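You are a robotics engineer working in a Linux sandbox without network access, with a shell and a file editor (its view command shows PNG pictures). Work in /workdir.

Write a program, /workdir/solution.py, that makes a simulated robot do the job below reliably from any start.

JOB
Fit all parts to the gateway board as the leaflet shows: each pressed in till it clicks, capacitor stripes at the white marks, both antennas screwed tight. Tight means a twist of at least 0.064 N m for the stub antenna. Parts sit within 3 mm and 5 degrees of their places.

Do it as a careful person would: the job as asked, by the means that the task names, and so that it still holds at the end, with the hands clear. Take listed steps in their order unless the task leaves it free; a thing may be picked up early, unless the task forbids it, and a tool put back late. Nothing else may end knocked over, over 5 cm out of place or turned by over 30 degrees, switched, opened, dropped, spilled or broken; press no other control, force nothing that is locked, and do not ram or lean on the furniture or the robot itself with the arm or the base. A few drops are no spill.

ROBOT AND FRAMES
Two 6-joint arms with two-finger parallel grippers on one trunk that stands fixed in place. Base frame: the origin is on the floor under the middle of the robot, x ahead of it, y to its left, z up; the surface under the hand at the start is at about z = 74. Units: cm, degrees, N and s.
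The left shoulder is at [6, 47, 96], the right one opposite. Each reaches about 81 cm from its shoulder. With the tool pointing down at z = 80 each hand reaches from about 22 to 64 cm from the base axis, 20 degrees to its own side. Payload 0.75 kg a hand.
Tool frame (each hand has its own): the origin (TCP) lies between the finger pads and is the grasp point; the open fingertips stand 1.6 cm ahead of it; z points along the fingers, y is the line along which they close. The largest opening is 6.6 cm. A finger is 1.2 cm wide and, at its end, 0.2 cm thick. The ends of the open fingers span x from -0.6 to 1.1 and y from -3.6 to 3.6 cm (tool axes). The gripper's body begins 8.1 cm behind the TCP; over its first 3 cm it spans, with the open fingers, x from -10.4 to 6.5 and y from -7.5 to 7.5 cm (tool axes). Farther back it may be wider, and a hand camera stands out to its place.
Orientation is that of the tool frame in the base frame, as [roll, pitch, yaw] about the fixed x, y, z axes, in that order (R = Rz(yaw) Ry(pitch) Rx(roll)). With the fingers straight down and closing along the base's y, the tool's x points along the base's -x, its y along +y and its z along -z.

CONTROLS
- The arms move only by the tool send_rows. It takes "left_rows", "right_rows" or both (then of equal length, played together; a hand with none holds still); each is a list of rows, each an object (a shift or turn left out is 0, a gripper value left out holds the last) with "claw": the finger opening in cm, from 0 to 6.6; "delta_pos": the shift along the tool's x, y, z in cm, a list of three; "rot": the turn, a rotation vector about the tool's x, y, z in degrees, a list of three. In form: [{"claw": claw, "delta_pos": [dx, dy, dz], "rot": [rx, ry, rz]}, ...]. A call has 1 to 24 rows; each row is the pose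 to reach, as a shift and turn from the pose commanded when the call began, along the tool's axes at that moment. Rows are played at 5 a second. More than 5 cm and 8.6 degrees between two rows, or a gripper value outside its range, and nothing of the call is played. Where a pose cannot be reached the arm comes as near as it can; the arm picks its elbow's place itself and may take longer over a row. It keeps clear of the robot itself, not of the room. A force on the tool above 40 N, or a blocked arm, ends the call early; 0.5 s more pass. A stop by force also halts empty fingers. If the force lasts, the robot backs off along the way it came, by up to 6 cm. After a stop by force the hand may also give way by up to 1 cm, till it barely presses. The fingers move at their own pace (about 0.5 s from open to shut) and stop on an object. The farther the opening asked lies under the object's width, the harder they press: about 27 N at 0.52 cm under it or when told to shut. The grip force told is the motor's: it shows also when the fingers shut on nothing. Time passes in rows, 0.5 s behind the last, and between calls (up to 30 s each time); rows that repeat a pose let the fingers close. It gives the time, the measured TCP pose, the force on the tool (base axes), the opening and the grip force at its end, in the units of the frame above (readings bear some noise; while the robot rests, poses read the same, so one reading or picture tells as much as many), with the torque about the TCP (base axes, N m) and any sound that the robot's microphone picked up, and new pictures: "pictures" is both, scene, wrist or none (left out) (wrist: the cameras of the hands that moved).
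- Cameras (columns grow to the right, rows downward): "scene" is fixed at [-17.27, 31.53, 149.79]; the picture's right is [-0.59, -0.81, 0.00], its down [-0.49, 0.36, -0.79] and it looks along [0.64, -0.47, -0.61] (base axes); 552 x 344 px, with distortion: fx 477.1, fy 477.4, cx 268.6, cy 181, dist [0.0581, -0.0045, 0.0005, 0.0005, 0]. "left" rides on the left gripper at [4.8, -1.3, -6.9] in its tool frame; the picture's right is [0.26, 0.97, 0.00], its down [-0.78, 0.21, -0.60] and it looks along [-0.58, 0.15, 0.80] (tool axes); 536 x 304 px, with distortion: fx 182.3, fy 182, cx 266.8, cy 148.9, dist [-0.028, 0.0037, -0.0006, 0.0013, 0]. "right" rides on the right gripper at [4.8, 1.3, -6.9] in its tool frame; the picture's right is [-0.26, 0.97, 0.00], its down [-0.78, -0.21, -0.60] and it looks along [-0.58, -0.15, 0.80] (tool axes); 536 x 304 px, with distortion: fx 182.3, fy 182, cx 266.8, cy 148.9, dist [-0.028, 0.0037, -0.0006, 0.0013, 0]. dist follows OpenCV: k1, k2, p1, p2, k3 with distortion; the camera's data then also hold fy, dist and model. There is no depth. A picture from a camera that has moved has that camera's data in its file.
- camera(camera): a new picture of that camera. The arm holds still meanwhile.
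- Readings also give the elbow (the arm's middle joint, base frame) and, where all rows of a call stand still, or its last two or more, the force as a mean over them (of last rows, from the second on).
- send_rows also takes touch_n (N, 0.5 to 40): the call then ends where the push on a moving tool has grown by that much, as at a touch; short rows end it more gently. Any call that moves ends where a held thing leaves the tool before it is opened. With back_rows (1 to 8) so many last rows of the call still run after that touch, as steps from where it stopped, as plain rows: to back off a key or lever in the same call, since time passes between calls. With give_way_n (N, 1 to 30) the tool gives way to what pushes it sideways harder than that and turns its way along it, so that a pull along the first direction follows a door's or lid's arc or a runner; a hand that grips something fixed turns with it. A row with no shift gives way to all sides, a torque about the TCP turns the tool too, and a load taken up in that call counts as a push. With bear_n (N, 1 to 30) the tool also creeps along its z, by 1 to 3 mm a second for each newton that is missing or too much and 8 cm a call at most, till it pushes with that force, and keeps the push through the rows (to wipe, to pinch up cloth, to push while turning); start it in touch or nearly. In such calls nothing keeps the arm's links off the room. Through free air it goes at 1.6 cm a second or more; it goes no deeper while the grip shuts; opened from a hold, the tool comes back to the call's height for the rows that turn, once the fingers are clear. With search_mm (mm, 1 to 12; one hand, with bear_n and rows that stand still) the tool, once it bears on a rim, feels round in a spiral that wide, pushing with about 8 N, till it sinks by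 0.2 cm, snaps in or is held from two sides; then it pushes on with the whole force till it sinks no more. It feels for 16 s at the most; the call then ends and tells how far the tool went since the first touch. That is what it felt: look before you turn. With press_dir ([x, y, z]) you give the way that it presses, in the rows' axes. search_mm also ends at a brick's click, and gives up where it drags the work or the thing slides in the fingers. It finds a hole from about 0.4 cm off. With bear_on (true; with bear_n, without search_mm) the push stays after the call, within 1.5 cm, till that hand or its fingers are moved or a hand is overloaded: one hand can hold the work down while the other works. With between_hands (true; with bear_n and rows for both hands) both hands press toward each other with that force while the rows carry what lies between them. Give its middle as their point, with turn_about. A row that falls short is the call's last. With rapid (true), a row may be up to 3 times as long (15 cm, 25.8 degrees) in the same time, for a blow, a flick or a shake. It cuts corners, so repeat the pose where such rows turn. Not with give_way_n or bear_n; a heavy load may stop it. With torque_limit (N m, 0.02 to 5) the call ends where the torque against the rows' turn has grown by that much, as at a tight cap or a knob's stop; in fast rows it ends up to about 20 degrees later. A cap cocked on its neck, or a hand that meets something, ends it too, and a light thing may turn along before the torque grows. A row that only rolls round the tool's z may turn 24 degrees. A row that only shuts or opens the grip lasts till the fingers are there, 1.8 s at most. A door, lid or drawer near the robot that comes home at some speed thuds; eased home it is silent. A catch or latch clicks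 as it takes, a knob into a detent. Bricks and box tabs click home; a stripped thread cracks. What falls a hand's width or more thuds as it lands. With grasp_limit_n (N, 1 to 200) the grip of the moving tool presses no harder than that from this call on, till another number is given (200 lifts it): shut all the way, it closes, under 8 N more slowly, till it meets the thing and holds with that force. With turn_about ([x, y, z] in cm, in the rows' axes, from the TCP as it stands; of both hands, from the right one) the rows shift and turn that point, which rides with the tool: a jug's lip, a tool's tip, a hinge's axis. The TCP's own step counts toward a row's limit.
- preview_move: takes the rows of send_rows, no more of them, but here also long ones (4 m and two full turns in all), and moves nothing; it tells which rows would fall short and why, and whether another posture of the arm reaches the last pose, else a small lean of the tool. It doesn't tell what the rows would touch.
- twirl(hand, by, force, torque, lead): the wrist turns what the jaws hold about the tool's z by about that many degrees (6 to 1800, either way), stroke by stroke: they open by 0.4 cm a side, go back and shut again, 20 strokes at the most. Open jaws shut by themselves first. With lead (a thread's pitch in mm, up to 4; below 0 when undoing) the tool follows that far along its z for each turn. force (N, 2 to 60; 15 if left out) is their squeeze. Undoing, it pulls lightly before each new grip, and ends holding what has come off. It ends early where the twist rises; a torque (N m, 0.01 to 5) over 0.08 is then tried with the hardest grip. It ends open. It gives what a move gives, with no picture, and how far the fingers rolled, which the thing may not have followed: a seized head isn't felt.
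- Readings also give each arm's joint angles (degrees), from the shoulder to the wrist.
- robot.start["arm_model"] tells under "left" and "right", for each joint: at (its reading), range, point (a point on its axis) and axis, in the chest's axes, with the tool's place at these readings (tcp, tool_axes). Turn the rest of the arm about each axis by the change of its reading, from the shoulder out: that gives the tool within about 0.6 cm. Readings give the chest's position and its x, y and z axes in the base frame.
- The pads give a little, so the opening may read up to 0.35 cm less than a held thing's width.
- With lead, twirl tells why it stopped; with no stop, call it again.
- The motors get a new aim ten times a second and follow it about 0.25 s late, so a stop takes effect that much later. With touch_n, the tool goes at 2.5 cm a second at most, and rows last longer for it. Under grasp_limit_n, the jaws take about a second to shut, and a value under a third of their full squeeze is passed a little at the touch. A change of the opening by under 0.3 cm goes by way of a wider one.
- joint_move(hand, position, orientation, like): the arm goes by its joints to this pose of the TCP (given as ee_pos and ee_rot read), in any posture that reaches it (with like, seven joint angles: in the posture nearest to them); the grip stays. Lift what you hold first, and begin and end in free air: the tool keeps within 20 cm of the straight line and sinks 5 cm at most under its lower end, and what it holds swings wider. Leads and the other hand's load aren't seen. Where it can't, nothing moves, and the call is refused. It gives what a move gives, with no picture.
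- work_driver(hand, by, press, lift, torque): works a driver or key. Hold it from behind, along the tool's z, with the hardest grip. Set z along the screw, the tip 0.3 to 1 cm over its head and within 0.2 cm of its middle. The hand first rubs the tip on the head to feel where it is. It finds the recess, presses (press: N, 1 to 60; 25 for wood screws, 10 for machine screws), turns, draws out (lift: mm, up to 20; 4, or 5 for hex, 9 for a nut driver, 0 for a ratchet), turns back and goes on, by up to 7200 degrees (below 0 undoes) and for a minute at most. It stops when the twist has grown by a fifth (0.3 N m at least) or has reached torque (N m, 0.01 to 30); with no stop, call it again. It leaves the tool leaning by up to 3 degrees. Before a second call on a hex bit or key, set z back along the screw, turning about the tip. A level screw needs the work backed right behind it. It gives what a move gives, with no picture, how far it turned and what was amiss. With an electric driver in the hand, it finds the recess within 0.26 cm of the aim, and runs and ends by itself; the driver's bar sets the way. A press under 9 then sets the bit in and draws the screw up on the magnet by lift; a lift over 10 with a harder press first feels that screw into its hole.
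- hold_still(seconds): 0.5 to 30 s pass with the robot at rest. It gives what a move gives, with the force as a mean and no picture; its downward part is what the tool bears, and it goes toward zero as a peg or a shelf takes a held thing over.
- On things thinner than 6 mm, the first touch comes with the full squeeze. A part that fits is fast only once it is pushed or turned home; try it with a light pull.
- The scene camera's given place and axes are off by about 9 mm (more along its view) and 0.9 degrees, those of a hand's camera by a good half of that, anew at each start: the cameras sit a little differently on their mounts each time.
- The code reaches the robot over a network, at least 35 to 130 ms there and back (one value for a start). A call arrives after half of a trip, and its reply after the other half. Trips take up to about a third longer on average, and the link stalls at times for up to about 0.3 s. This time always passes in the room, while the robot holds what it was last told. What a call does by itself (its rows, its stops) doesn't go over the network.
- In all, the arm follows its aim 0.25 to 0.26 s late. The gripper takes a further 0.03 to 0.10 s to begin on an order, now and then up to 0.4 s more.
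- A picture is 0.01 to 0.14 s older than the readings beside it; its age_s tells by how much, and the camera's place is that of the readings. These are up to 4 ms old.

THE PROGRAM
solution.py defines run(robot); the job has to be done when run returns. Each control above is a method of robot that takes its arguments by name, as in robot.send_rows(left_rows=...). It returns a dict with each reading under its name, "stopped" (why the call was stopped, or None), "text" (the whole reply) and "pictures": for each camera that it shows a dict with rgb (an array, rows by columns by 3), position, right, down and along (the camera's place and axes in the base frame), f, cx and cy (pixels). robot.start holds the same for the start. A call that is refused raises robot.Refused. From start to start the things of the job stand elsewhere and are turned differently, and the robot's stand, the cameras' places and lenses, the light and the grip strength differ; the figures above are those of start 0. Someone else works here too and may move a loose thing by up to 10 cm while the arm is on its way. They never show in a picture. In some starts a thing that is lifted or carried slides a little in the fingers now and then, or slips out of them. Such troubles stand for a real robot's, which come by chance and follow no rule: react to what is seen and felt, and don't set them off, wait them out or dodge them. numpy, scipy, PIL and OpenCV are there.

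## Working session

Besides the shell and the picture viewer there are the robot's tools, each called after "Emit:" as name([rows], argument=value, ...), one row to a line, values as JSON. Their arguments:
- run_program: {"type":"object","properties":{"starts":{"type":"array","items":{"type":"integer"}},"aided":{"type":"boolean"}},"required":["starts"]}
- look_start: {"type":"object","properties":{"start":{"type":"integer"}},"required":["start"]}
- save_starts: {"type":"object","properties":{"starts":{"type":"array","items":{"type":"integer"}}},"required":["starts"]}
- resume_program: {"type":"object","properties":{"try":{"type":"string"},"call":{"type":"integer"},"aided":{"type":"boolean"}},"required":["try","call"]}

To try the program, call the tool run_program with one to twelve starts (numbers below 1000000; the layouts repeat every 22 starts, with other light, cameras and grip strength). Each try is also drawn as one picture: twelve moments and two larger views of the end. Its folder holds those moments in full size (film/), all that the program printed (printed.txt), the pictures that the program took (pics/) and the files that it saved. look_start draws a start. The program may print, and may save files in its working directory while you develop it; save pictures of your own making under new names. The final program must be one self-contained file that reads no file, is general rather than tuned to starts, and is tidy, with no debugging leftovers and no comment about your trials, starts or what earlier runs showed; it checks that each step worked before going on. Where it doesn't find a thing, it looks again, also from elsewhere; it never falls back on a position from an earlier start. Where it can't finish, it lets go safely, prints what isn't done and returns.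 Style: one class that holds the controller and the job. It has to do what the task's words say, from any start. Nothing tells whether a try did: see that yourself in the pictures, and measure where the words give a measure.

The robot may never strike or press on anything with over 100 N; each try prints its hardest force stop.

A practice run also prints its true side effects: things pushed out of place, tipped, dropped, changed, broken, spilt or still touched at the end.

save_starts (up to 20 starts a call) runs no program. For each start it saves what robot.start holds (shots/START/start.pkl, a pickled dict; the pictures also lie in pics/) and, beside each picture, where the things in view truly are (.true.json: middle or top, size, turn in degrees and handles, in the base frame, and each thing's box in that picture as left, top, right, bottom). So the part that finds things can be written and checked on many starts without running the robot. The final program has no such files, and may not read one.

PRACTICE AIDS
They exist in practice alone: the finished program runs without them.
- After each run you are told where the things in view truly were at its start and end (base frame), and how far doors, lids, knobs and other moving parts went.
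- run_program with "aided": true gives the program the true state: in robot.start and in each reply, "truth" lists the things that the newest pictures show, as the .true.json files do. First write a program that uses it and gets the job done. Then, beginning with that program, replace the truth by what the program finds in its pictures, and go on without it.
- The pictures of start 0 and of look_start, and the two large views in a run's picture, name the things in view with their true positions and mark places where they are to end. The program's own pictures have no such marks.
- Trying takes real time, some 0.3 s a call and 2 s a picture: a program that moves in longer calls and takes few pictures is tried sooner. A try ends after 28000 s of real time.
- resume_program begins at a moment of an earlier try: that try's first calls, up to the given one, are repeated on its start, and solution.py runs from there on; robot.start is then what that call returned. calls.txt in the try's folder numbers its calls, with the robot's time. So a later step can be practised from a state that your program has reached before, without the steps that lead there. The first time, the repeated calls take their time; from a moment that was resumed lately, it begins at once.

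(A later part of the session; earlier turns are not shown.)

```bash
cd /workdir; cat src/m_class.py
```

```text
# ---------------------------------------------------------------- the controller and the job

class GatewayAssembler:
    """Drives both arms, keeps a calibrated picture of the bench and fits the parts one by one."""

    def __init__(self, robot):
        self.robot = robot
        self.rng = np.random.default_rng(0)
        self.arms = {hand: Record(command=None, claw=OPEN, offsets=np.zeros(6), base=np.eye(4), mount=MOUNT[hand],
                                  mount_fits=[], board_fits=[], lag_data=[], lag=LAG_PRIOR.copy(), masks={}, held=None,
                                  mat_colours=[], heading=np.zeros(6), push=np.zeros(6))
                     for hand in HANDS}
        self.station = self.leaflet = None
        self.parts, self.sounds, self.vacated = [], [], []
        self.calibration = np.zeros(36)
        self.take(robot.start)
        for hand, arm in self.arms.items():
            arm.command = arm.reading

    # ------------------------------------------------------------ readings and motion

    def take(self, reply):
        """Notes the readings of a reply."""
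        self.reply = reply
        self.sounds += [line for line in reply.get("text", "").splitlines() if line.startswith("heard")]
        for hand, arm in self.arms.items():
            axes = Rotation.from_euler("xyz", reply[hand + "_ee_rot"], degrees=True).as_matrix()
            arm.reading = pose(reply[hand + "_ee_pos"], axes)
            coarse = np.delete(reply[hand + "_joint angles"], 2) * JOINT_SIGN[hand] - JOINT_ZERO
            exact = joints_near(hand, arm.reading, coarse)
            arm.q = exact if np.abs(exact - coarse).max() < 1.5 else coarse
            arm.width = reply[hand + "_grip_width"]
            arm.force = np.array(reply.get(hand + "_mean force") or reply[hand + "_wrist_force"], float)
        return reply

    def tool_at(self, hand, q):
        arm = self.arms[hand]
        return arm.base @ forward(hand, q + arm.offsets)

    def tool(self, hand):
        """Where the tool truly is."""
        return self.tool_at(hand, self.arms[hand].q)

    def joints_for(self, hand, tool, like):
        """The joint readings at which the tool truly has this pose."""
        arm = self.arms[hand]
        return joints_near(hand, inverse(arm.base) @ tool, like + arm.offsets) - arm.offsets

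    def aim_for(self, hand, q, travel):
        """The joint command that comes to rest at q after this travel, against weight and friction."""
        return q - (self.arms[hand].lag * lag_terms(q, np.clip(travel / 0.15, -1, 1))).sum(1)

    def learn_lag(self, hand, aim, travel):
        """Refits the model of how far each joint trails its command."""
        arm = self.arms[hand]
        arm.lag_data.append((lag_terms(arm.q, np.sign(travel)), arm.q - aim, np.abs(travel) > 0.4))
        terms, lags, moved = (np.array(column) for column in zip(*arm.lag_data[-60:]))
        for j in range(6):
            use = moved[:, j] & (np.abs(lags[:, j] - terms[:, j] @ LAG_PRIOR[j]) < 1.5)
            a, b = terms[use, j], lags[use, j]
            arm.lag[j] += np.linalg.solve(a.T @ a + 0.7 * np.eye(3),
                                          a.T @ (b - a @ arm.lag[j]) + 0.7 * (LAG_PRIOR[j] - arm.lag[j]))

    def send(self, hand, commands, claw=None, **options):
        """Plays commanded poses as rows, with more rows between where the steps are too long."""
        arm = self.arms[hand]
        if claw is not None:
            arm.claw = float(np.clip(claw, 0, OPEN))
        poses = [arm.command]
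        for command in commands:
            start, step = poses[-1], difference(command, poses[-1])
            count = int(max(np.linalg.norm(step[:3]) / 4.5, np.linalg.norm(step[3:]) / 8)) + 1
            poses += [nudged(start, step * (i + 1) / count) for i in range(count)]
        for first in range(1, len(poses), 24):
            steps = inverse(arm.command) @ np.array(poses[first:first + 24])
            rows = [{"claw": arm.claw, "delta_pos": s[:3, 3].tolist(), "rot": turn_vector(s[:3, :3]).tolist()}
                    for s in steps]
            reply = self.take(self.robot.send_rows(**{hand + "_rows": rows}, **options))
            if reply["stopped"]:
                arm.command = arm.reading
                break
            arm.command = arm.command @ steps[-1]
        return reply

    def follow(self, hand, path, free=True, **options):
        """Moves through joint readings, each commanded so that the arm comes to rest on it."""
        aims, travel = [], np.zeros(6)
        for before, q in zip([self.arms[hand].q, *path], path):
            travel = np.where(travel * (q - before) > 0, travel, 0) + q - before
            aims.append(self.aim_for(hand, q, travel))
        reply = self.send(hand, forward(hand, np.array(aims)), **options)
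        self.arms[hand].heading, self.arms[hand].push = np.clip(travel / 0.15, -1, 1), np.zeros(6)
        if free and not reply["stopped"]:
            self.learn_lag(hand, aims[-1], travel)
        return reply

    def straight_path(self, hand, q, goal, stride):
        """Joint readings along a straight line from q to a true pose, or None if the arm cannot follow it."""
        start = self.tool_at(hand, q)
        step = difference(goal, start)
        count = int(np.ceil(max(np.linalg.norm(step[:3]) / stride, np.linalg.norm(step[3:]) / 5.5, 0.01)))
        path = [q]
        for i in range(1, count + 1):
            path.append(self.joints_for(hand, nudged(start, step * i / count), path[-1]))
        path = np.array(path)
        if np.isnan(path).any() or np.abs(np.diff(path, axis=0)).max() > 20 or joint_room(path[1:]).min() < -5:
            return None
        return path[1:]

    def glide(self, hand, goal, stride=2.5, **options):
        """Moves the tool in a straight line to a true pose."""
        path = self.straight_path(hand, self.arms[hand].q, goal, stride)
        if path is None:
            raise Trouble("the %s hand cannot go straight to its goal" % hand)
        return self.follow(hand, path, **options)

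    def slopes(self, hand, inner):
        """How a frame that rides on the tool shifts and turns for a degree of each joint."""
        q = self.arms[hand].q
        return difference(self.tool_at(hand, q + 0.01 * np.eye(6)) @ inner, self.tool_at(hand, q) @ inner).T * 100

    def step_joints(self, hand, change, rows=1, **options):
        """Moves the joints on from the present command, taking up the play of those that turn back."""
        arm = self.arms[hand]
        heading = np.where(np.abs(change) > 0.015, np.sign(change), arm.heading)
        aim = joints_near(hand, arm.command, arm.q) - arm.lag[:, 2] * (heading - arm.heading)
        arm.heading = heading
        return self.send(hand, forward(hand, aim + np.outer(np.arange(1, rows + 1) / rows, change)), **options)

    def creep(self, hand, goal, inner, level=False, **options):
        """A short, exact move of a frame that rides on the tool; the wrist stands in for large joints that would turn back."""
        arm = self.arms[hand]
        change = self.joints_for(hand, goal @ inverse(inner), arm.q) - arm.q
        if np.isnan(change).any():
            raise Trouble("the %s hand cannot reach its goal" % hand)
        still = (np.arange(6) < 3) & (np.abs(change) < np.where(change * arm.heading > 0, 0.08, 0.3) + level)
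        slopes = self.slopes(hand, inner) * np.array([1, 1, 0.05 if level else 0.4, 0.02, 0.02, 0.02])[:, None]
        change[~still] += np.linalg.lstsq(slopes[:, ~still], slopes[:, still] @ change[still], rcond=None)[0]
        change[still] = 0
        distance = np.linalg.norm((goal - self.tool(hand) @ inner)[:3, 3])
        return self.step_joints(hand, change, int(distance / 0.7) + 1, **options)

    def line_up(self, hand, goal, inner, tolerance):
        """Brings a frame that rides on the tool over its goal, at the height that it has."""
        for _ in range(4):
            error = (goal - self.tool(hand) @ inner)[:3, 3]
            if np.linalg.norm(error[:2]) < tolerance:
                break
            self.creep(hand, shifted(goal, -error[2] * EZ), inner, level=np.linalg.norm(error[:2]) < 0.3)

    def bear(self, hand, inner, force, rows=2):
        """Presses with a frame that rides on the tool: each joint is wound up by what the force asks of it."""
        arm = self.arms[hand]
        push = np.degrees(np.degrees(force @ self.slopes(hand, inner)[:3]) / 100 / JOINT_STIFFNESS)
        aim = joints_near(hand, arm.command, arm.q) + np.outer(np.arange(1, rows + 1) / rows, push - arm.push)
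        arm.push = push
        return self.send(hand, forward(hand, aim))

    def swing(self, hand, q):
        """Goes by the joints to these joint readings."""
        arm = self.arms[hand]
        travel = q - arm.q
        aim = self.aim_for(hand, q, travel)
        command = forward(hand, aim)
        angles = Rotation.from_matrix(command[:3, :3]).as_euler("xyz", degrees=True)
        like = np.insert((aim + JOINT_ZERO) * JOINT_SIGN[hand], 2, 0.0)
        reply = self.take(self.robot.joint_move(hand=hand, position=command[:3, 3].tolist(),
                                                orientation=angles.tolist(), like=like.tolist()))
        arm.command = arm.reading if reply["stopped"] else command
        arm.heading, arm.push = np.clip(travel / 0.15, -1, 1), np.zeros(6)
        if reply["stopped"]:
            raise Trouble("the %s arm was stopped on its way" % hand)
        self.learn_lag(hand, aim, travel)

    def obstacles(self, without=None):
        """Everything that the hands must keep clear of."""
        things = [placed(PLINTH, np.eye(4)), placed(LEAFLET, self.leaflet)]
        things += [placed(body, self.station) for body in CARRIER + TRAYS + POCKETS + FIXTURES + WALLS]
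        return things + [placed(body, part.place) for part in self.parts if part is not without and part.state != "held"
                         for body in part.kind.bulk]

    def hand_points(self, hand, width=None):
        """Points on a hand and on what it holds, and the room that each should keep."""
        arm = self.arms[hand]
        points, margins = hand_skin(arm.mount, arm.width if width is None else width)
        load = apply(arm.held.in_hand, skin(arm.held.kind.hull, 0.8)) if arm.held else np.zeros((0, 3))
        return np.r_[points, load], np.r_[margins, np.zeros(len(load))]

    def posture(self, hand, tools):
        """The joint readings best suited for true tool poses, and the room that they leave the joints."""
        arm = self.arms[hand]
        both = postures(hand, inverse(arm.base) @ tools) - arm.offsets
        room = joint_room(both)
        merit = np.where(room < 0, -999, np.minimum(room, 15) - 0.1 * np.abs(np.nan_to_num(both[..., 3])))
        best = merit.argmax(-1)[..., None]
        return np.take_along_axis(both, best[..., None], -2)[..., 0, :], np.take_along_axis(room, best, -1)[..., 0]

    def rise(self, hand, q, height):
        """Joint readings on the way up from q until the tool is at this height: straight, or by the shoulder."""
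        tool = self.tool_at(hand, q)
        climb = height - tool[2, 3]
        if climb < 0.3:
            return np.array([q])
        path = self.straight_path(hand, q, shifted(tool, climb * EZ), 3.0)
        if path is None:
            lever = np.linalg.norm((tool[:3, 3] - SHOULDER[hand])[:2])
            path = q - np.outer(np.linspace(0, np.degrees(climb / lever), int(climb / 3) + 2)[1:], np.eye(6)[1])
        return np.r_[[q], path]

    def travel(self, hand, q):
        """Goes to joint readings, rising first and coming down last as far as the things between demand."""
        arm = self.arms[hand]
        points, obstacles = self.hand_points(hand), self.obstacles()
        for height in TABLE_HEIGHT + np.array([0, 8, 11, 14, 17, 20, 24, 28, 34]):
            up, down = self.rise(hand, arm.q, height), self.rise(hand, q, height)[::-1]
            between = np.linspace(up[-1], down[0], int(np.abs(down[0] - up[-1]).max() / 3) + 2)
            tools = self.tool_at(hand, between)
            ends = np.minimum(*(np.abs(between - between[i]).max(1) for i in (0, -1)))
            if (clearance(tools[::4], *points, obstacles, 1.0).min() >= 1.0
                    and (clearance(tools, *points, obstacles, 2.5) >= np.minimum(1.0 + ends / 8, 2.5)).all()):
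                break
        else:
            raise Trouble("no free way for the %s hand" % hand)
        if len(up) > 1:
            self.follow(hand, up[1:])
        self.swing(hand, down[0])
        if len(down) > 1:
            self.follow(hand, down[1:])

    def park(self, hand):
        """Takes an arm out of the other one's way."""
        if np.abs(self.arms[hand].q - PARKED).max() > 3:
            self.travel(hand, PARKED)

    def use(self, hand):
        self.park(HANDS[hand == "left"])

    def grip(self, hand, claw, **options):
        return self.send(hand, [self.arms[hand].command], claw, **options)

    # ------------------------------------------------------------ pictures and calibration

    def view_of(self, hand):
        """The hand camera's picture in the last reply."""
        arm, picture = self.arms[hand], self.reply["pictures"][hand]
        view = Record(hand=hand, rgb=picture["rgb"].astype(np.float32), lens=lens_of(picture), q=arm.q.copy(),
                      width=arm.width)
        self.place_view(view)
        return view

    def place_view(self, view):
        """Gives a view its camera pose and finger mask by the present calibration."""
        arm = self.arms[view.hand]
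        view.tool = self.tool_at(view.hand, view.q)
        view.camera = view.tool @ arm.mount
        key = (round(view.width, 1), len(arm.mount_fits))
        if key not in arm.masks:
            arm.masks[key] = finger_distance(view.lens, view.rgb.shape, arm.mount, key[0])
        view.finger_distance = arm.masks[key]
        view.scenery = scenery_of(view, self.station, self.leaflet)
        bench = view.rgb[::4, ::4][(view.scenery[::4, ::4] == 0) & (view.finger_distance[::4, ::4] > 5)]
        mat = bench[(bench[:, 2] > 1.15 * bench[:, 0]) & (bench[:, 1] > 1.05 * bench[:, 0])]
        if len(mat) > 500:
            arm.mat_colours.append(np.median(mat, 0) / np.median(mat[:, 1]))
        view.gains = (MAT_COLOUR / np.median(arm.mat_colours or [MAT_COLOUR], 0)).astype(np.float32)

    def look(self, hand, claw=None):
        self.grip(hand, claw, pictures="wrist")
        return self.view_of(hand)

    def viewpoint(self, hands, target, distances, dislike, ignore=None):
        """The hand and joint readings that best show a point; dislike rates sight lines and joint readings."""
        options = []
        for hand in hands:
            arm = self.arms[hand]
            for rank, distance in enumerate(distances):
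                tools = pose(target - ATTITUDES @ (arm.mount[:3, 3] + distance * SIGHT[hand]), ATTITUDES)
                q, room = self.posture(hand, tools)
                tools, q, room = tools[room > 0], q[room > 0], room[room > 0]
< truncated lines 280-443 >
...iews that show it best."""
        views = sorted((view for view in views if shows(view, point, 2)),
                       key=lambda view: np.linalg.norm(view.camera[:3, 3] - point) - 12 * shows(view, point, 16))
        patches = [patch_of(view, point, radius, others, [(CARRIER[0], self.station)]) for view in views[:3]]
        return [patch for patch in patches if patch]

    def others(self, part):
        return [other for other in self.parts if other is not part]

    def is_gone(self, part, views):
        """Whether one of these views shows that a part is not where it was."""
        patches = self.patches_at(views, middle_of(part.kind, part.place), self.others(part), 3.2)
        return any(most > part.kind.area / 2 and score < -0.15 * most
                   for score, most in (fine_score(part.kind, part.place, [patch]) for patch in patches))

    def perceive(self, views):
        """Brings the list of loose parts in line with these views; gives the parts that are new."""
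        for part in [part for part in self.parts if part.state == "loose"]:
            if self.is_gone(part, views):
                self.parts = self.others(part)
                self.vacated.append(middle_of(part.kind, part.place))
        found, tried = [], []
        for _ in range(3):
            blobs = sorted((blob for view in views for blob in blobs_in(view, self.parts)), key=lambda b: -b.worth)
            count = len(found)
            for blob in blobs:
                pixel = project(blob.view.lens, apply(inverse(blob.view.camera), blob.point)).astype(int)
                if covered_by(blob.view, found[count:], 0.5)[pixel[1], pixel[0]] or any(
                        blob.colours == old.colours and np.linalg.norm(blob.point - old.point) < 1.2 for old in tried):
                    continue
                tried.append(blob)
                part = self.part_at(blob, views)
                if part:
                    self.parts.append(part)
                    found.append(part)
            if len(found) == count:
                break
        return found

    def part_at(self, blob, views):
        """The loose part that a blob shows, if any."""
        done = [part.kind for part in self.parts if part.state != "loose"]
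        kinds = [kind for kind in MODELS if kind.colour in blob.colours and blob.area < 6 * kind.area
                 and sum(other is kind for other in done) < len(kind.sockets)]
        patches = self.patches_at(views, blob.point, self.parts)
        if not kinds or not patches:
            return None
        fit = recognise(kinds, blob, self.site_at(blob.point, self.parts), patches, self.rng)
        close = sum(patch.scale > 9 for patch in patches)
        if fit.score < (0.3 if close else 0.05) * fit.most or fit.most < 0.4 * fit.kind.area:
            return None
        return Record(kind=fit.kind, place=fit.place, flat=fit.flat, match=fit.score / fit.most, state="loose",
                      examined=close > 1, shunned=[])

    def examine(self, part):
        """Looks at a part closely from two sides and recognises it and its neighbours anew."""
        middle, views, hands = middle_of(part.kind, part.place), [], HANDS
        telling = part.place[:3, 2] if abs(part.place[2, 2]) < 0.7 else -part.place[:3, 0]

        def dislike(sights, q):
            if not views:
                return 0.5 * np.abs(slant(sights) - 30) + 8 * sights @ telling
            apart = np.degrees(np.arccos(np.clip(sights @ unit(middle - views[0].camera[:3, 3]), -1, 1)))
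            return np.maximum(slant(sights) - 45, 0) - np.minimum(apart, 50)

        while len(views) < 2:
            hand, q = self.viewpoint(hands, middle, (12.5, 14, 16, 19), dislike, part)
            views, hands = views + [self.look_from(hand, q)], [hand]
            if self.is_gone(part, views[-1:]):
                return self.perceive(views[-1:])
        self.parts = [other for other in self.others(part) if other.state != "loose" or other.examined
                      or np.linalg.norm(middle_of(other.kind, other.place) - middle) > 5]
        return self.perceive(views)

    # ------------------------------------------------------------ planning

    def seat_of(self, kind, socket):
        return self.station @ pose(kind.seat + (*SOCKETS[socket][0], 0))

    def staging_places(self, part):
        """Poses in which a part could be laid down on free mat, to be taken up anew."""
        spots = grid(np.arange(25, 46, 1.5), np.arange(-62, 46, 1.5), TABLE_HEIGHT + 0.3)
        room = np.min([(spots @ o.normals.T + o.heights).max(1) for o in self.obstacles(part)], 0)
        crowded = 6 * np.maximum(6 - room, 0) + 999 * (room < 3.2)
        chosen = {np.argmin(np.linalg.norm(spots[:, :2] - wish, axis=1) + crowded) for wish in ((30, 0), (35, -30), (36, 25))}
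        spins = pose(rotation=about(EZ, np.arange(0, 360, 20)))
        return np.concatenate([pose(spots[i] - 0.3 * EZ) @ spins @ rest for i in chosen for rest in part.kind.rests])

    def plan(self, part, sockets, shunned):
        """The first carry on the best route of a part into one of these sockets, or with none to a free spot."""
        kind, grasps, obstacles = part.kind, grasps_of(part.kind), self.obstacles(part)
        seats = [(socket, self.seat_of(kind, socket) @ pose(rotation=spin)) for socket in sockets for spin in kind.symmetry[:4]]
        places = np.array([part.place] + [seat for _, seat in seats] + list(self.staging_places(part)))
        seated = (np.arange(len(places)) > 0) & (np.arange(len(places)) <= len(seats))
        goals = seated if sockets else np.arange(len(places)) > 0
        usual = pose([grasp.places[grasp.cost.argmin()] for grasp in grasps], [grasp.axes for grasp in grasps])
        ups = places[:, 2, :3]
        leans = np.degrees(np.arccos(np.clip(-ups @ usual[:, :3, 2].T, -1, 1)))
        cants = np.degrees(np.arcsin(np.abs(ups @ usual[:, :3, 1].T).clip(0, 1)))
        able = np.nonzero((leans < 58) & (cants < np.where(np.arange(len(places)) == 0, 50, 35)[:, None]))
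        tools = places[able[0]] @ usual[able[1]]
        costs = np.full((2, *leans.shape), np.inf, np.float32)
        for i, hand in enumerate(HANDS):
            q, room = self.posture(hand, tools)
            room = np.minimum(room, self.posture(hand, shifted(tools, 3 * EZ))[1])
            reach = np.linalg.norm((tools[:, :3, 3] - SHOULDER[hand])[:, :2], axis=1)
            cost = ((leans[able] / 32) ** 2 + (cants[able] / 14) ** 2 + np.maximum(12 - room, 0) ** 2 / 20
                    + np.maximum(reach - 50, 0) / 8 + np.maximum(25 - np.abs(q[:, 4]), 0) / 5)
            costs[i][able] = np.where(room > 2, cost * (1 + 0.5 * seated[able[0]]), np.inf)
        for hand, axes in shunned:
            costs[HANDS.index(hand), 0, angle_of(usual[:, :3, :3] @ axes.T) < 25] += 6
        costs[:, 0] += (0 if part.flat else 1) * leans[0] / 20
        known = {}

        def snugness(p, g):
            if (p, g) not in known:
                own = [placed(body, places[p]) for body in kind.bulk[1:]]
                known[p, g] = tip_costs(grasps[g], places[p], obstacles + own, 0.12 if seated[p] else 0.02)
            return known[p, g]

        checked = {}
        for _ in range(600):
            route = cheapest_route(costs, goals, REGRASP_TOLL)
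            if route is None:
                break
            fresh = [carry for carry in route if carry not in checked]
            if not fresh:
                carry = checked[route[0]]
                carry.socket = seats[route[0][3] - 1][0] if seated[route[0][3]] else None
                carry.more = len(route) - 1
                return carry
            for h, g, a, b in fresh:
                grasp, hand = grasps[g], HANDS[h]
                rating = grasp.cost + snugness(a, g) + snugness(b, g)
                hold = pose(grasp.places[rating.argmin()], grasp.axes)
                openings = [self.free_opening(hand, places[p] @ hold, grasp.width, obstacles) if np.isfinite(rating.min())
                            else grasp.width if np.isfinite(snugness(p, g).min()) else None for p in (a, b)]
                for p, opening in zip((a, b), openings):
                    if opening is None:
                        costs[h, p, g] = np.inf
                if None not in openings:
                    costs[h, b if a == 0 and not seated[b] else a, g] += rating.min() + 2 * (openings[0] < grasp.width + 1)
                    checked[h, g, a, b] = Record(hand=hand, hold=hold, width=grasp.width, opening=openings[0],
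                                                 release=openings[1], goal=places[b])
        return None

    def free_opening(self, hand, tool, width, obstacles):
        """The opening with which a hand can come down to this pose without touching anything, or None."""
        tools = shifted(tool, np.outer([0, 1.5], way_in(tool)))
        if self.posture(hand, tools)[1].min() > 1:
            for opening in np.minimum(width + np.array([1.4, 0.9, 0.5]), OPEN):
                if clearance(tools, *hand_skin(self.arms[hand].mount, opening), obstacles, 0.5).min() > -0.01:
                    return opening
        return None

    # ------------------------------------------------------------ handling a part

    def go_over(self, hand, tool, height):
        """Travels to a true pose that much short of this one, and comes down the last stretch straight."""
        q, room = self.posture(hand, shifted(tool, np.outer([height + 1.5, height], way_in(tool))))
        if room[1] < 0:
            raise Trouble("the %s hand cannot get there" % hand)
        self.travel(hand, self.rise(hand, q[1], self.tool_at(hand, q[1])[2, 3] + 1.5)[-1])
        self.follow(hand, q[1:])

    def pick(self, part, carry):
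        """Takes a loose part up; tells whether it is in the hand."""
        hand, kind, arm = carry.hand, part.kind, self.arms[carry.hand]
        self.use(hand)
        over = shifted(part.place @ carry.hold, 2.5 * way_in(part.place @ carry.hold))
        roomy = clearance(over[None], *self.hand_points(hand, OPEN), self.obstacles(), 0.5)[0] >= 0.5
        if not roomy:
            self.grip(hand, carry.opening)
        self.go_over(hand, part.place @ carry.hold, 2.5)
        view = self.look(hand, OPEN if roomy else carry.opening)
        if self.is_gone(part, [view]):
            self.perceive([view])
            return False
        patches = self.patches_at([view], middle_of(kind, part.place), self.others(part), 3.2)
        if patches:
            prior = np.diag(1 / np.square([0.2, 0.2, 0.05, 0.7, 0.7, 4]))
            part.place = fit_edges(kind, part.place, patches, prior)[0]
        tool, tip = part.place @ carry.hold, pose(FINGERTIP)
        self.grip(hand, carry.opening)
        self.creep(hand, shifted(tool, 1.0 * way_in(tool)) @ tip, tip)
        self.line_up(hand, shifted(tool, 1.0 * way_in(tool)) @ tip, tip, 0.05)
        self.creep(hand, tool @ tip, tip)
        if abs(self.tool(hand)[2, 3] - tool[2, 3]) > 0.06:
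            self.creep(hand, tool @ tip, tip)
        self.line_up(hand, tool @ tip, tip, 0.06)
        before = inverse(self.tool(hand)) @ part.place
        self.grip(hand, carry.width - 1)
        if not -0.4 < arm.width - carry.width < 0.2:
            self.let_go(hand, carry.opening)
            part.examined = False
            return False
        part.state, arm.held, part.in_hand = "held", part, self.centred(part, before, carry)
        self.glide(hand, shifted(self.tool(hand), 3.5 * way_in(tool)), 1.5)
        self.refit_held(hand, self.look(hand))
        return True

    def centred(self, part, in_hand, carry):
        """A part's pose in the hand once the fingers have squared it up."""
        closing = in_hand[:3, :3] @ carry.hold[:3, 1]
        if part.kind.cylinder:
            closing = unit(EY - in_hand[1, 2] * in_hand[:3, 2])
        middle = pose(part.kind.bulk[0].vertices.mean(0))
        squaring = np.degrees(np.cross(closing, EY))
        return nudged(in_hand @ middle, np.r_[-(in_hand @ middle)[1, 3] * EY, squaring]) @ inverse(middle)

    def refit_held(self, hand, view):
        """Measures anew how a part sits in the hand."""
        part = self.arms[hand].held
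        place, axes = view.tool @ part.in_hand, np.kron(np.eye(2), view.tool[:3, :3])
        prior = axes @ np.diag(1 / np.square([0.1, 0.05, 0.1, 0.7, 2.0, 0.7])) @ axes.T
        patch = patch_of(view, middle_of(part.kind, place), 3.2)
        part.place = fit_edges(part.kind, place, [patch], prior)[0]
        part.in_hand = inverse(view.tool) @ part.place

    def let_go(self, hand, opening):
        """Opens the fingers where they are and draws them up."""
        arm = self.arms[hand]
        self.grip(hand, opening)
        arm.held = None
        self.glide(hand, shifted(self.tool(hand), 3.5 * way_in(self.tool(hand))), 1.5)

    def lay_down(self, part, carry):
        """Sets the held part down on the mat."""
        hand, kind = carry.hand, part.kind
        self.go_over(hand, carry.goal @ inverse(part.in_hand), 1.5)
        self.creep(hand, shifted(carry.goal, 0.6 * EZ), part.in_hand)
        self.creep(hand, carry.goal, part.in_hand)
        part.place = laid(kind, self.place_of(part), TABLE_HEIGHT)
        part.state, part.flat, part.examined, part.shunned = "loose", True, False, []
        self.let_go(hand, carry.release)

    def sight_socket(self, part, carry):
        """Takes a picture over the board; gives the seat's pose as the arm's model has it there."""
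        view = self.look(carry.hand)
        self.refit_held(carry.hand, view)
        fit = measure_board(view, inverse(self.station) @ view.camera, (0.15,) * 3 + (0.3,) * 3, self.board_blockers(view), self.rng)
        return view.camera @ inverse(fit.camera) @ inverse(self.station) @ carry.goal

    def insert(self, part, carry):
        """Presses the held part into its socket."""
        hand, depth = carry.hand, SOCKETS[carry.socket][2] - part.kind.seat[2]
        self.go_over(hand, shifted(carry.goal, depth * EZ) @ inverse(part.in_hand), 1.2)
        seat = self.sight_socket(part, carry)
        self.creep(hand, shifted(seat, (depth + 0.35) * EZ), part.in_hand)
        seat = self.sight_socket(part, carry)
        self.line_up(hand, seat, part.in_hand, 0.025)
        self.sounds.clear()

        def height():
            return (self.place_of(part) - seat)[2, 3]

        self.creep(hand, shifted(seat, (depth - 0.3) * EZ), part.in_hand)
        if height() < depth - 0.15:
            self.creep(hand, seat, part.in_hand)
        for force in (5, 10, 15, 20, 26):
            if any("snap" in sound for sound in self.sounds):
                break
            self.bear(hand, part.in_hand, -force * EZ)
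        self.bear(hand, part.in_hand, 0 * EZ)
        part.state, part.place, part.socket = "seated", carry.goal, carry.socket
        self.let_go(hand, carry.release)
        self.look(hand, OPEN)
```

```bash
cd /workdir; sed -n 275,448p src/m_class.py
```

```text
            arm = self.arms[hand]
            for rank, distance in enumerate(distances):
                tools = pose(target - ATTITUDES @ (arm.mount[:3, 3] + distance * SIGHT[hand]), ATTITUDES)
                q, room = self.posture(hand, tools)
                tools, q, room = tools[room > 0], q[room > 0], room[room > 0]
                cost = (dislike(tools[:, :3, :3] @ SIGHT[hand], q) + 8 * rank + 0.04 * np.abs(q - arm.q).sum(1)
                        + np.maximum(8 - room, 0))
                options += zip(cost, [hand] * len(q), q, tools)
        options.sort(key=lambda option: option[0])
        obstacles = self.obstacles()
        screens = [(o.body, o.place) for o in self.obstacles(ignore) if np.linalg.norm(
            np.clip(target, o.low, o.high) - target) < 8]
        for _, hand, q, tool in options[:250]:
            eye = (tool @ self.arms[hand].mount)[:3, 3]
            if (clearance(tool[None], *self.hand_points(hand, OPEN), obstacles, 1.2)[0] >= 1.2
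                    and nearest_entry(screens, eye, (target - eye)[None])[0] > 0.97):
                return hand, q
        raise Trouble("no hand can look there")

    def look_from(self, hand, q):
        self.use(hand)
        self.travel(hand, q)
        return self.look(hand, OPEN)

    def scene_view(self):
        picture = self.robot.camera(camera="scene")["pictures"]["scene"]
        axes = np.c_[picture["right"], picture["down"], picture["along"]]
        return Record(rgb=picture["rgb"].astype(np.float32), lens=lens_of(picture),
                      camera=pose(picture["position"], axes))

    def locate_station(self):
        """Finds the board, its trays and the leaflet roughly, with the arms out of the way."""
        for hand in HANDS:
            self.swing(hand, PARKED)
        view = self.scene_view()
        self.station, value = max((find_station(view, self.rng) for _ in range(2)), key=lambda found: found[1])
        if value < 0.55:
            raise Trouble("the board is not in sight")
        mat = apply(inverse(view.camera) @ self.station, grid((-12, 13), range(-44, 45, 4), TABLE_LEVEL))
        view.rgb *= balance(np.median(sample(view.rgb, project(view.lens, mat)), 0))
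        self.leaflet = max((find_leaflet(view, self.station, self.rng) for _ in range(2)), key=lambda f: f[1])[0]

    def calibrate_arm(self, hand, targets):
        """Looks at the station in many postures of the wrist, and fits the arm's model to what it sees."""
        arm = self.arms[hand]
        tried = [np.full(6, 999.0)]

        def dislike(sights, q):
            apart = np.linalg.norm((q[:, None] - tried) * [1, 1, 1, 1, 1, 0.4], axis=2).min(1)
            return np.maximum(slant(sights) - (40 if arm.board_fits else 20), 0) - 0.5 * np.minimum(apart, 80)

        for target in targets:
            known = len(arm.board_fits)
            distances = (17, 21, 25, 30, 36) if known > 1 else (26, 31, 36)
            _, q = self.viewpoint([hand], apply(self.station, target), distances, dislike)
            tried.append(q)
            view = self.look_from(hand, q)
            if len(arm.mount_fits) < 2:
                self.learn_mount(view)
            spread = (2, 2, 1, 3, 3, 4) if known == 0 else (1, 1, 0.7, 2, 2, 2.5) if known < 3 else (0.3,) * 3 + (0.7,) * 3
            self.learn_board(view, spread)
        if len(arm.board_fits) < 3 or not arm.mount_fits:
            raise Trouble("the %s arm could not be calibrated" % hand)

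    def sweep(self, spots, distance):
        """Takes pictures from this distance until all these spots of the bench have been seen."""
        views = []
        spots = spots[np.argsort(spots[:, 1] + 0.3 * spots[:, 0])]
        while len(spots):
            near = np.linalg.norm((spots - spots[0]) * [1, 0.6, 1], axis=1) < 0.55 * distance
            spin = self.rng.uniform(0, 6, 2)

            def dislike(sights, q):
                return 0.6 * np.abs(slant(sights) - 20) + sights[:, :2] @ spin

            try:
                aim = self.viewpoint(HANDS, spots[near].mean(0), distance + np.array([0, 4, 8]), dislike)
            except Trouble:
                spots = spots[~near]
                continue
            view = self.look_from(*aim)
            views.append(view)
            rays = spots - view.camera[:3, 3]
            covered = shows(view, spots, 14) & (slant(unit(rays)) < 52) & (np.linalg.norm(rays, axis=1) < 1.5 * distance)
            spots = spots[~covered] if covered[near].any() else spots[~near]
        return views

    def bench_spots(self):
        """A grid over the part of the bench where loose things can lie."""
        local = grid(np.arange(-30, 25, 3), np.arange(-57, 58, 3), TABLE_LEVEL + 1)
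        spots = apply(self.station, local[(np.abs(local[:, :2]) > (8, 13)).any(1)])
        behind = apply(inverse(self.leaflet), spots)
        return spots[(spots[:, 0] > 21) & ((behind[:, 0] < -1) | (np.abs(behind[:, 1]) > 23))]

    def learn_mount(self, view):
        """Uses the fingers' outlines in a picture for the calibration."""
        arm = self.arms[view.hand]
        fit = measure_mount(view, MOUNT[view.hand], self.rng)
        if fit:
            arm.mount_fits.append(Record(camera=fit.camera, weight=weight_root(fit.information, (0.1,) * 3 + (0.2,) * 3)))
            self.calibrate()
        return fit

    def learn_board(self, view, spread):
        """Uses the board's print in a picture for the calibration; tells whether it was recognised."""
        self.place_view(view)
        back = inverse(self.station)
        fit = measure_board(view, back @ view.camera, spread, self.board_blockers(view), self.rng)
        if fit.found < 50 or fit.found < 0.6 * fit.tried:
            return False
        self.arms[view.hand].board_fits.append(
            Record(q=view.q, camera=fit.camera, weight=weight_root(fit.information, (0.03,) * 3 + (0.08,) * 3)))
        self.calibrate()
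        self.place_view(view)
        return True

    def board_blockers(self, view):
        back = inverse(self.station)
        near = [(part.kind.hull, back @ self.place_of(part)) for part in self.parts]
        return [(body, np.eye(4)) for body in FIXTURES] + [b for b in near if (np.abs(b[1][:2, 3]) < (14, 20)).all()]

    def calibrate(self):
        """Fits the station's place and each arm's joint offsets, base and camera mount to all measurements."""
        def unpack(x):
            station = nudged(self.station, np.insert(x[..., :3], [2, 2, 2], 0, axis=-1))
            return station, {hand: (p[..., :6], base_pose(hand, p[..., 6:12]), nudged(MOUNT[hand], p[..., 12:]))
                             for hand, p in zip(HANDS, (x[..., 3:21], x[..., 21:]))}

        def errors(x):
            station, arms = unpack(x)
            parts = [x[:, :3] / 30, x[:, 3:] / np.tile(CALIBRATION_SPREAD, 2)]
            for hand, (offsets, base, mount) in arms.items():
                parts += [difference(mount, fit.camera) @ fit.weight.T for fit in self.arms[hand].mount_fits]
                parts += [difference(inverse(station) @ base @ forward(hand, fit.q + offsets) @ mount, fit.camera)
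                          @ fit.weight.T for fit in self.arms[hand].board_fits]
            return np.hstack(parts)

        x, self.misfit = least_errors(errors, np.r_[np.zeros(3), self.calibration], 5)
        station, arms = unpack(x)
        self.leaflet = station @ inverse(self.station) @ self.leaflet
        self.station, self.calibration = station, x[3:]
        for hand, arm in self.arms.items():
            arm.offsets, arm.base, arm.mount = arms[hand]

    # ------------------------------------------------------------ finding the parts

    def place_of(self, part):
        """A part's pose; one in a hand goes with that hand."""
        for hand, arm in self.arms.items():
            if arm.held is part:
                part.place = self.tool(hand) @ part.in_hand
        return part.place

    def site_at(self, point, others):
        """What a part near this point can rest on."""
        def near(things, reach):
            return [thing for thing in things if (thing.normals @ point + thing.heights).max() < reach]

        ground = near([placed(body, self.station) for body in TRAYS + CARRIER], 3.5)
        under = [body.high[2] for body in ground if np.isfinite(entry(body.body, apply(inverse(body.place), point + 9 * EZ), -EZ))]
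        props = [placed(body, self.station) for body in POCKETS] + [placed(LEAFLET, self.leaflet)]
        props += [placed(part.kind.hull, part.place) for part in others]
        local = np.abs(apply(inverse(self.station), point)[:2] - (1.5, 0))
        mid_tray = local[0] < 6 and 21 < local[1] < 42
        return Record(floor=max(under, default=TABLE_HEIGHT), ground=ground,
                      may_lean=bool(near(props, 2.8) or (ground and not mid_tray)))

    def patches_at(self, views, point, others, radius=4.2):
        """The pieces round a point of the views that show it best."""
        views = sorted((view for view in views if shows(view, point, 2)),
                       key=lambda view: np.linalg.norm(view.camera[:3, 3] - point) - 12 * shows(view, point, 16))
        patches = [patch_of(view, point, radius, others, [(CARRIER[0], self.station)]) for view in views[:3]]
        return [patch for patch in patches if patch]
```

```bash
cd /workdir; cat src/b_model.py
```

```text
# ---------------------------------------------------------------- convex solids

def solid(vertices, material=None):
    """A convex body: its corners, face planes and edges with the two faces that meet there."""
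    vertices = np.asarray(vertices, float)
    hull = ConvexHull(vertices)
    same = np.abs(hull.equations[:, None] - hull.equations).max(2) < 1e-6
    first, face = np.unique(same.argmax(1), return_inverse=True)
    edges = [(*np.delete(corners, k), face[i], face[j])
             for i, corners in enumerate(hull.simplices)
             for k, j in enumerate(hull.neighbors[i]) if face[i] < face[j]]
    edges = np.array(edges)
    return Record(vertices=vertices[hull.vertices], planes=hull.equations[first], lines=vertices[edges[:, :2]],
                  sides=edges[:, 2:], triangles=vertices[hull.simplices], material=material)


def block(x, y, z, material=None):
    """A box; a single number stands for a length centred on zero."""
    x, y, z = ((-s / 2, s / 2) if np.isscalar(s) else s for s in (x, y, z))
    return solid([(a, b, c) for a in x for b in y for c in z], material)


def rod(diameter, z, material=None, at=(0, 0), sides=20):
    """An upright cylinder, or a cone if two diameters are given."""
    a = np.arange(sides) * 2 * np.pi / sides
    return solid([(at[0] + d / 2 * np.cos(t), at[1] + d / 2 * np.sin(t), h)
                  for d, h in zip(np.broadcast_to(diameter, 2), z) for t in a], material)


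def entry(body, origin, rays):
    """After how many ray lengths each ray enters the body; infinite where it misses."""
    slope = rays @ body.planes[:, :3].T
    height = body.planes[:, :3] @ origin + body.planes[:, 3]
    reach = -height / np.where(np.abs(slope) < 1e-9, 1e-9, slope)
    inward = slope < -1e-9
    enter = np.where(inward, reach, 0).max(-1)
    return np.where(enter < np.where(inward, np.inf, reach).min(-1), enter, np.inf)


def nearest_entry(bodies, origin, rays):
    """As entry, for the first of several bodies, each given with its pose."""
    nearest = np.full(rays.shape[:-1], np.inf)
    for body, place in bodies:
        back = inverse(place)
        nearest = np.minimum(nearest, entry(body, apply(back, origin), rays @ back[:3, :3].T))
    return nearest


def outline(body, eye):
    """Which of the body's edges form its outline as seen from this point."""
    facing = body.planes[:, :3] @ eye + body.planes[:, 3] > 0
    return facing[body.sides[:, 0]] != facing[body.sides[:, 1]]


# ---------------------------------------------------------------- the robot

UPPER_ARM, FOREARM, HAND_LENGTH = 30.587, 30.0, 19.975
SHOULDER = {"left": np.array([6.0, 47.0, 96.0]), "right": np.array([6.0, -47.0, 96.0])}
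TOOL_AXES = np.array([[0, 0, 1.0], [0, 1, 0], [-1, 0, 0]])
JOINT_LOW = np.array([-170, -165, 14, -168, -98, -168])
JOINT_HIGH = np.array([170, -8, 155, 168, 120, 168])
JOINT_ZERO = np.array([0, 78.78, 11.2, 0, 0, 0])
JOINT_SIGN = {"left": np.array([-1, 1, 1, -1, 1, -1]), "right": np.ones(6)}
MIRROR = np.diag([1.0, -1.0, 1.0])
CAMERA_AXES = turn([-25.68, -33.365, 100.8])
MOUNT = {"right": pose([4.8, 1.27, -6.95], CAMERA_AXES),
         "left": pose([4.8, -1.27, -6.95], MIRROR @ CAMERA_AXES @ np.diag([-1.0, 1, 1]))}
JOINT_STIFFNESS = np.array([200, 230, 200, 100, 110, 30])  # N m per radian
OPEN = 6.6
PARKED = np.array([0.0, -100.0, 115.0, 0.0, 75.0, 0.0])
TABLE_HEIGHT = 74.0
# How uncertain an arm is at the start: joint offsets, shift and turn of its base and of its camera.
CALIBRATION_SPREAD = (0.1, 0.4, 0.4, 3.0, 2.0, 3.0, 0.5, 0.5, 0.3, 0.35, 0.35, 0.8) + (0.55,) * 3 + (0.45,) * 3
# How far each joint trails its command: constant, by the weight it bears, by its direction of travel.
LAG_PRIOR = np.array([[0, 0, -0.25], [0, 1.4, -0.8], [0, 0.5, -0.5], [0, 0, -0.15], [0, 0, -0.15], [0, 0, -0.3]])

# The finger on the tool's +y side, with y counted from its gripping face.
FINGER_EDGES = np.array([[[0.85, 0.236, 1.48], [1.499, 1.634, -1.76]],
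                         [[-2.411, 0.632, -4.75], [-0.253, 0.033, 1.17]],
                         [[0.055, 0.0, 1.52], [0.686, 0.01, 1.55]]])
FINGER_SHAPE = (
    [(-0.1, 0, 1.55), (0.8, 0, 1.58), (0.84, 0.2, 1.58), (-0.1, 0.2, 1.55)]
    + [(x, y, -3.5) for x in (-1.96, 1.85) for y in (0.5, 2.39)],
    [(x, y, z) for x, z in ((1.85, -3.5), (2.7, -4.7), (2.95, -5.5), (2.7, -6.3), (1.8, -8.1), (-2.2, -8.1),
                            (-2.96, -6.3), (-1.96, -3.5)) for y in (0.15 - z / 10, 2.6)])
FINGERS = [(solid(np.array(shape) * [1, side, 1]), side) for side in (1, -1) for shape in FINGER_SHAPE]
BRACKET = solid([(x, y, z) for x, z in ((-2, -11.5), (-6.3, -11.5), (-10.4, -9.6), (-11.3, -12), (-2, -14))
                 for y in (-2.3, 2.3)])
RAIL = block(4.4, 15.0, (-11.5, -8.1))
PLINTH = block((-20, 18.5), 160, (0, 85))
# Where in the tool's frame the hand camera has a free sight, between the open fingers.
SIGHT = {"right": unit(np.array([-0.42, -0.11, 1])), "left": unit(np.array([-0.42, 0.11, 1]))}
# Tool orientations to choose from: a lean in any direction, and any spin about the tool's own axis.
ATTITUDES = np.array([about(EZ, heading) @ about(EY, lean) @ about(EZ, spin - heading) @ DOWN
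                      for lean in (0, 12, 24, 36, 48) for heading in range(0, 360 if lean else 1, 30)
                      for spin in range(0, 360, 30)])


def skin(body, spacing):
    """Points spread over a body's surface, its corners among them."""
    points = [body.vertices, along_lines(body.lines, spacing / 2)[0]]
    for a, b, c in body.triangles:
        n = int(2 * max(np.linalg.norm(b - a), np.linalg.norm(c - a)) / spacing) + 1
        s, t = np.mgrid[0:n + 1, 0:n + 1].reshape(2, -1) / n
        points.append((a + np.outer(s, b - a) + np.outer(t, c - a))[s + t <= 1])
    points = np.concatenate(points)
    first = np.unique(np.floor(points / spacing), axis=0, return_index=True)[1]
    return points[np.union1d(first, np.arange(len(body.vertices)))]


def finger_skin():
    fine = skin(FINGERS[0][0], 0.35)
    coarse = np.r_[skin(FINGERS[0][0], 0.8), skin(FINGERS[1][0], 1.3)]
    return np.r_[fine[fine[:, 2] > 0], coarse[coarse[:, 2] <= 0]]


FINGER_SKIN = finger_skin()
BODY_SKIN = np.r_[skin(BRACKET, 1.8), skin(RAIL, 1.8)]
CAMERA_SKIN = skin(block(1.8, 1.8, (-1.9, 0)), 1.0)


def hand_skin(mount, width):
    """Points on the hand in the tool's frame, and the room that each should keep beyond the fingertips' own."""
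    finger = FINGER_SKIN + width / 2 * EY
    points = np.r_[finger, finger @ MIRROR, BODY_SKIN, apply(mount, CAMERA_SKIN)]
    return points, np.clip(0.07 * (0.5 - points[:, 2]), 0, 0.6)


def placed(body, place):
    """A body at a pose, as an obstacle: its face planes and its bounding box."""
    normals, corners = body.planes[:, :3] @ place[:3, :3].T, apply(place, body.vertices)
    return Record(normals=normals.astype(np.float32), low=corners.min(0), high=corners.max(0),
                  heights=(body.planes[:, 3] - normals @ place[:3, 3]).astype(np.float32), body=body, place=place)


def clearance(tools, points, margins, obstacles, limit=2.0):
    """For each tool pose, the least distance (up to the limit) of the points from the table and the obstacles."""
    tools = tools.astype(np.float32)
    spots = tools[:, :3, :3] @ points.T.astype(np.float32) + tools[:, :3, 3:]
    room = np.minimum((spots[:, 2] - TABLE_HEIGHT - margins).min(1), limit)
    reach = limit + margins.max()
    low, high = spots.min(2) - reach, spots.max(2) + reach
    for obstacle in obstacles:
        close = np.nonzero((low < obstacle.high).all(1) & (high > obstacle.low).all(1))[0]
        if len(close):
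            mine = spots[close]
            near = ((mine > (obstacle.low - reach).astype(np.float32)[:, None])
                    & (mine < (obstacle.high + reach).astype(np.float32)[:, None])).all(1)
            owner, index = np.nonzero(near)
            distance = (obstacle.normals @ mine[owner, :, index].T + obstacle.heights[:, None]).max(0)
            np.minimum.at(room, close[owner], distance - margins[index])
    return room


def forward(hand, q):
    """The tool's pose at these joint angles."""
    upper = about(EZ, q[..., 0]) @ about(EY, q[..., 1])
    fore = upper @ about(EY, q[..., 2])
    wrist = fore @ about(EX, q[..., 3]) @ about(EY, q[..., 4]) @ about(EX, q[..., 5])
    tip = SHOULDER[hand] + UPPER_ARM * upper[..., 0] + FOREARM * fore[..., 0] + HAND_LENGTH * wrist[..., 0]
    return pose(tip, wrist @ TOOL_AXES)


def base_pose(hand, step):
    """The transform that shifts a whole arm and turns it about its shoulder."""
    return nudged(pose(SHOULDER[hand]), step) @ pose(-SHOULDER[hand])


def wrapped(degrees):
    return (degrees + 180) % 360 - 180


def postures(hand, tool):
    """The two sets of joint angles (wrist bent down, wrist bent up) for a tool pose; NaN beyond reach."""
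    wrist = tool[..., :3, 3] - HAND_LENGTH * tool[..., :3, 2] - SHOULDER[hand]
    cosine = ((wrist ** 2).sum(-1) - UPPER_ARM ** 2 - FOREARM ** 2) / (2 * UPPER_ARM * FOREARM)
    elbow = np.arccos(np.where(np.abs(cosine) <= 1, cosine, np.nan))
    lift = (-np.arctan2(wrist[..., 2], np.hypot(wrist[..., 0], wrist[..., 1]))
            - np.arctan2(FOREARM * np.sin(elbow), UPPER_ARM + FOREARM * cosine))
    swing = np.arctan2(wrist[..., 1], wrist[..., 0])
    fore = about(EZ, np.degrees(swing)) @ about(EY, np.degrees(lift + elbow))
    m = np.swapaxes(fore, -1, -2) @ tool[..., :3, :3] @ TOOL_AXES.T
    q = np.degrees(np.stack([swing, lift, elbow, np.arctan2(m[..., 1, 0], -m[..., 2, 0]),
                             np.arccos(np.clip(m[..., 0, 0], -1, 1)), np.arctan2(m[..., 0, 1], m[..., 0, 2])], -1))
    return np.stack([q, wrapped(q * [1, 1, 1, 1, -1, 1] + [0, 0, 0, 180, 0, 180])], -2)


def joints_near(hand, tool, like):
    """The joint angles for a tool pose that continue the given ones."""
    both = like + wrapped(postures(hand, tool) - like)
    return both[np.argmin(np.abs(both - like).sum(1))]


def joint_room(q):
    """How many degrees the joints keep from their ends and from a straight wrist; negative if unusable."""
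    room = np.minimum(np.minimum(q - JOINT_LOW, JOINT_HIGH - q).min(-1), np.abs(q[..., 4]) - 10)
    return np.nan_to_num(room, nan=-90)


def lag_terms(q, direction):
    """Per joint: 1, a measure of the weight's lever on it, and its direction of travel."""
    lift, slope = np.radians([q[1], q[1] + q[2]])
    hand = forward("right", q * [0, 1, 1, 1, 1, 1])[:3, 2]
    fore = np.cos(slope) + 0.3 * hand[0]
    roll = np.radians(q[3])
    lever = [0, 0.65 * np.cos(lift) + 0.55 * fore, fore, -hand[1] * np.cos(slope),
             hand[0] * np.cos(roll) + hand[1] * np.sin(roll) * np.sin(slope), 0]
    return np.stack([np.ones(6), lever, direction], 1)


def fingers_at(tool, width):
    return [(body, tool @ pose(side * width / 2 * EY)) for body, side in FINGERS]


# ---------------------------------------------------------------- the station
# Its frame: origin in the middle of the board's surface, x away from the robot, y to the left.

TABLE_LEVEL, TRAY_LEVEL = -2.6, -2.12
BOARD = block(17.0, 28.0, (-0.16, 0))
CARRIER = [block(18.4, 29.4, (TABLE_LEVEL, -0.02)), block(19.0, 32.0, (TABLE_LEVEL, -2.0))]
TRAYS = [block((-7.62, 10.62), y, (TABLE_LEVEL, TRAY_LEVEL)) for y in ((18.1, 44.9), (-44.9, -18.1))]
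# The trays' pockets: middle, extent in x and y, height.
POCKETS = [block((x - a / 2, x + a / 2), (y - b / 2, y + b / 2), (TRAY_LEVEL, TRAY_LEVEL + h)) for x, y, a, b, h in (
    (7.5, -21.3, 2.4, 1.0, 0.75), (7.5, -28.1, 2.2, 1.1, 0.65), (1.5, -21.3, 1.6, 3.0, 1.0),
    (1.5, -34.9, 1.75, 4.5, 1.0), (1.5, -41.7, 1.1, 3.75, 0.85), (-4.5, -21.3, 2.2, 1.1, 0.65),
    (-4.5, -41.7, 2.5, 1.9, 0.85), (7.5, 28.1, 1.75, 3.8, 1.0), (1.5, 28.1, 1.1, 3.75, 0.85),
    (1.5, 21.3, 2.5, 1.9, 0.85), (-4.5, 28.1, 2.4, 1.0, 0.75), (-4.5, 41.7, 2.5, 1.9, 0.85))]
WALLS = [block((46, 60), 200, (TABLE_LEVEL, 90)), block(200, (-80, -64), (TABLE_LEVEL, 90))]
# The leaflet's easel, in a frame at the middle of its foot.
LEAFLET = solid([(x, y, z) for x, z in ((0, 0), (15.4, 25.2), (22, 0)) for y in (-21.05, 21.05)])
LEAFLET_MARGIN = solid([(x, y, z) for x, z in ((-0.3, 0), (15, 25.2), (23, 0)) for y in (-22.5, 22.5)])
# Printed frames round the sockets: x from, x to, y from, y to.
PRINTED_FRAMES = (
    (5.256, 6.631, 11.203, 12.593), (4.226, 7.243, 4.048, 7.869), (4.317, 7.133, -0.625, 2.212),
    (4.411, 7.040, -7.672, -2.636), (5.229, 6.607, -12.594, -11.190), (-1.719, 1.739, 10.570, 13.063),
    (-1.720, 1.738, 7.194, 9.685), (-1.374, 1.377, 1.494, 6.052), (-1.376, 1.374, -3.870, 0.686),
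    (-1.086, 1.075, -8.625, -4.854), (-1.085, 1.072, -13.191, -9.401), (-6.796, -4.625, 10.096, 12.946),
    (-6.801, -4.624, 5.646, 9.262), (-6.795, -4.625, 0.511, 4.864), (-6.696, -4.338, -2.183, -0.990),
    (-6.698, -4.349, -4.736, -3.568), (-6.851, -4.198, -7.935, -5.941), (-6.850, -4.201, -10.496, -8.518),
    (-6.853, -4.197, -13.079, -11.090))
# Sockets: middle, extent in x and y, height.
SOCKETS = {
    "SH1": ((5.75, 5.97), (2.45, 3.2), 0.6), "SH2": ((5.75, 0.79), (2.27, 2.27), 0.6),
    "SH3": ((5.75, -5.16), (2.06, 4.41), 0.6), "U1": ((0, 3.8), (0.6, 4.0), 1.0), "U2": ((0, -1.6), (0.6, 4.0), 1.0),
    "F1": ((-5.57, -1.6), (2.15, 0.8), 0.85), "F2": ((-5.57, -4.2), (2.15, 0.8), 0.85),
    "J1": ((-5.79, 11.6), (1.32, 2.57), 1.0), "J2": ((-5.79, 7.5), (1.32, 3.34), 1.0),
    "J3": ((-5.79, 2.7), (1.32, 4.1), 1.0), "K1": ((-5.57, -7.0), (2.35, 1.55), 1.0),
    "K2": ((-5.57, -9.6), (2.35, 1.55), 1.0), "K3": ((-5.57, -12.2), (2.35, 1.55), 1.0),
    "C1": ((0, 11.9), (1.4, 0.4), 0.05), "C2": ((0, 8.5), (1.4, 0.4), 0.05),
    "M1": ((0, -6.8), (0.85, 3.5), 0.9), "M2": ((0, -11.37), (0.85, 3.5), 0.9),
    "ANT1": ((5.93, 11.9), (1.0, 1.0), 1.2), "ANT2": ((5.93, -11.9), (1.0, 1.0), 1.2)}
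FIXTURES = [block((x - a / 2, x + a / 2), (y - b / 2, y + b / 2), (0, h)) for (x, y), (a, b), h in SOCKETS.values()]


def frame_lines(x0, x1, y0, y1):
    corners = np.array([(x0, y0, 0), (x1, y0, 0), (x1, y1, 0), (x0, y1, 0)])
    return np.stack([corners, np.roll(corners, -1, 0)], 1)


PRINT_POINTS = along_lines(np.concatenate([frame_lines(*f) for f in PRINTED_FRAMES]), 0.4)
RIM_POINTS = along_lines(frame_lines(-8.5, 8.5, -14, 14), 0.6)


def grid(xs, ys, z):
    return np.array([(x, y, z) for x in xs for y in ys], float)


def tray_rims(eye):
    """Points on the trays' top edges that stand out against the mat from this point, and their directions."""
    lines = []
    for tray in TRAYS:
        (x0, y0, _), (x1, y1, _) = tray.vertices.min(0), tray.vertices.max(0)
        side_seen = np.array([eye[1] < y0, eye[0] > x1, eye[1] > y1, eye[0] < x0])
        lines.append(frame_lines(x0, x1, y0, y1)[~side_seen] + TRAY_LEVEL * EZ)
    return along_lines(np.concatenate(lines), 1.0)
```

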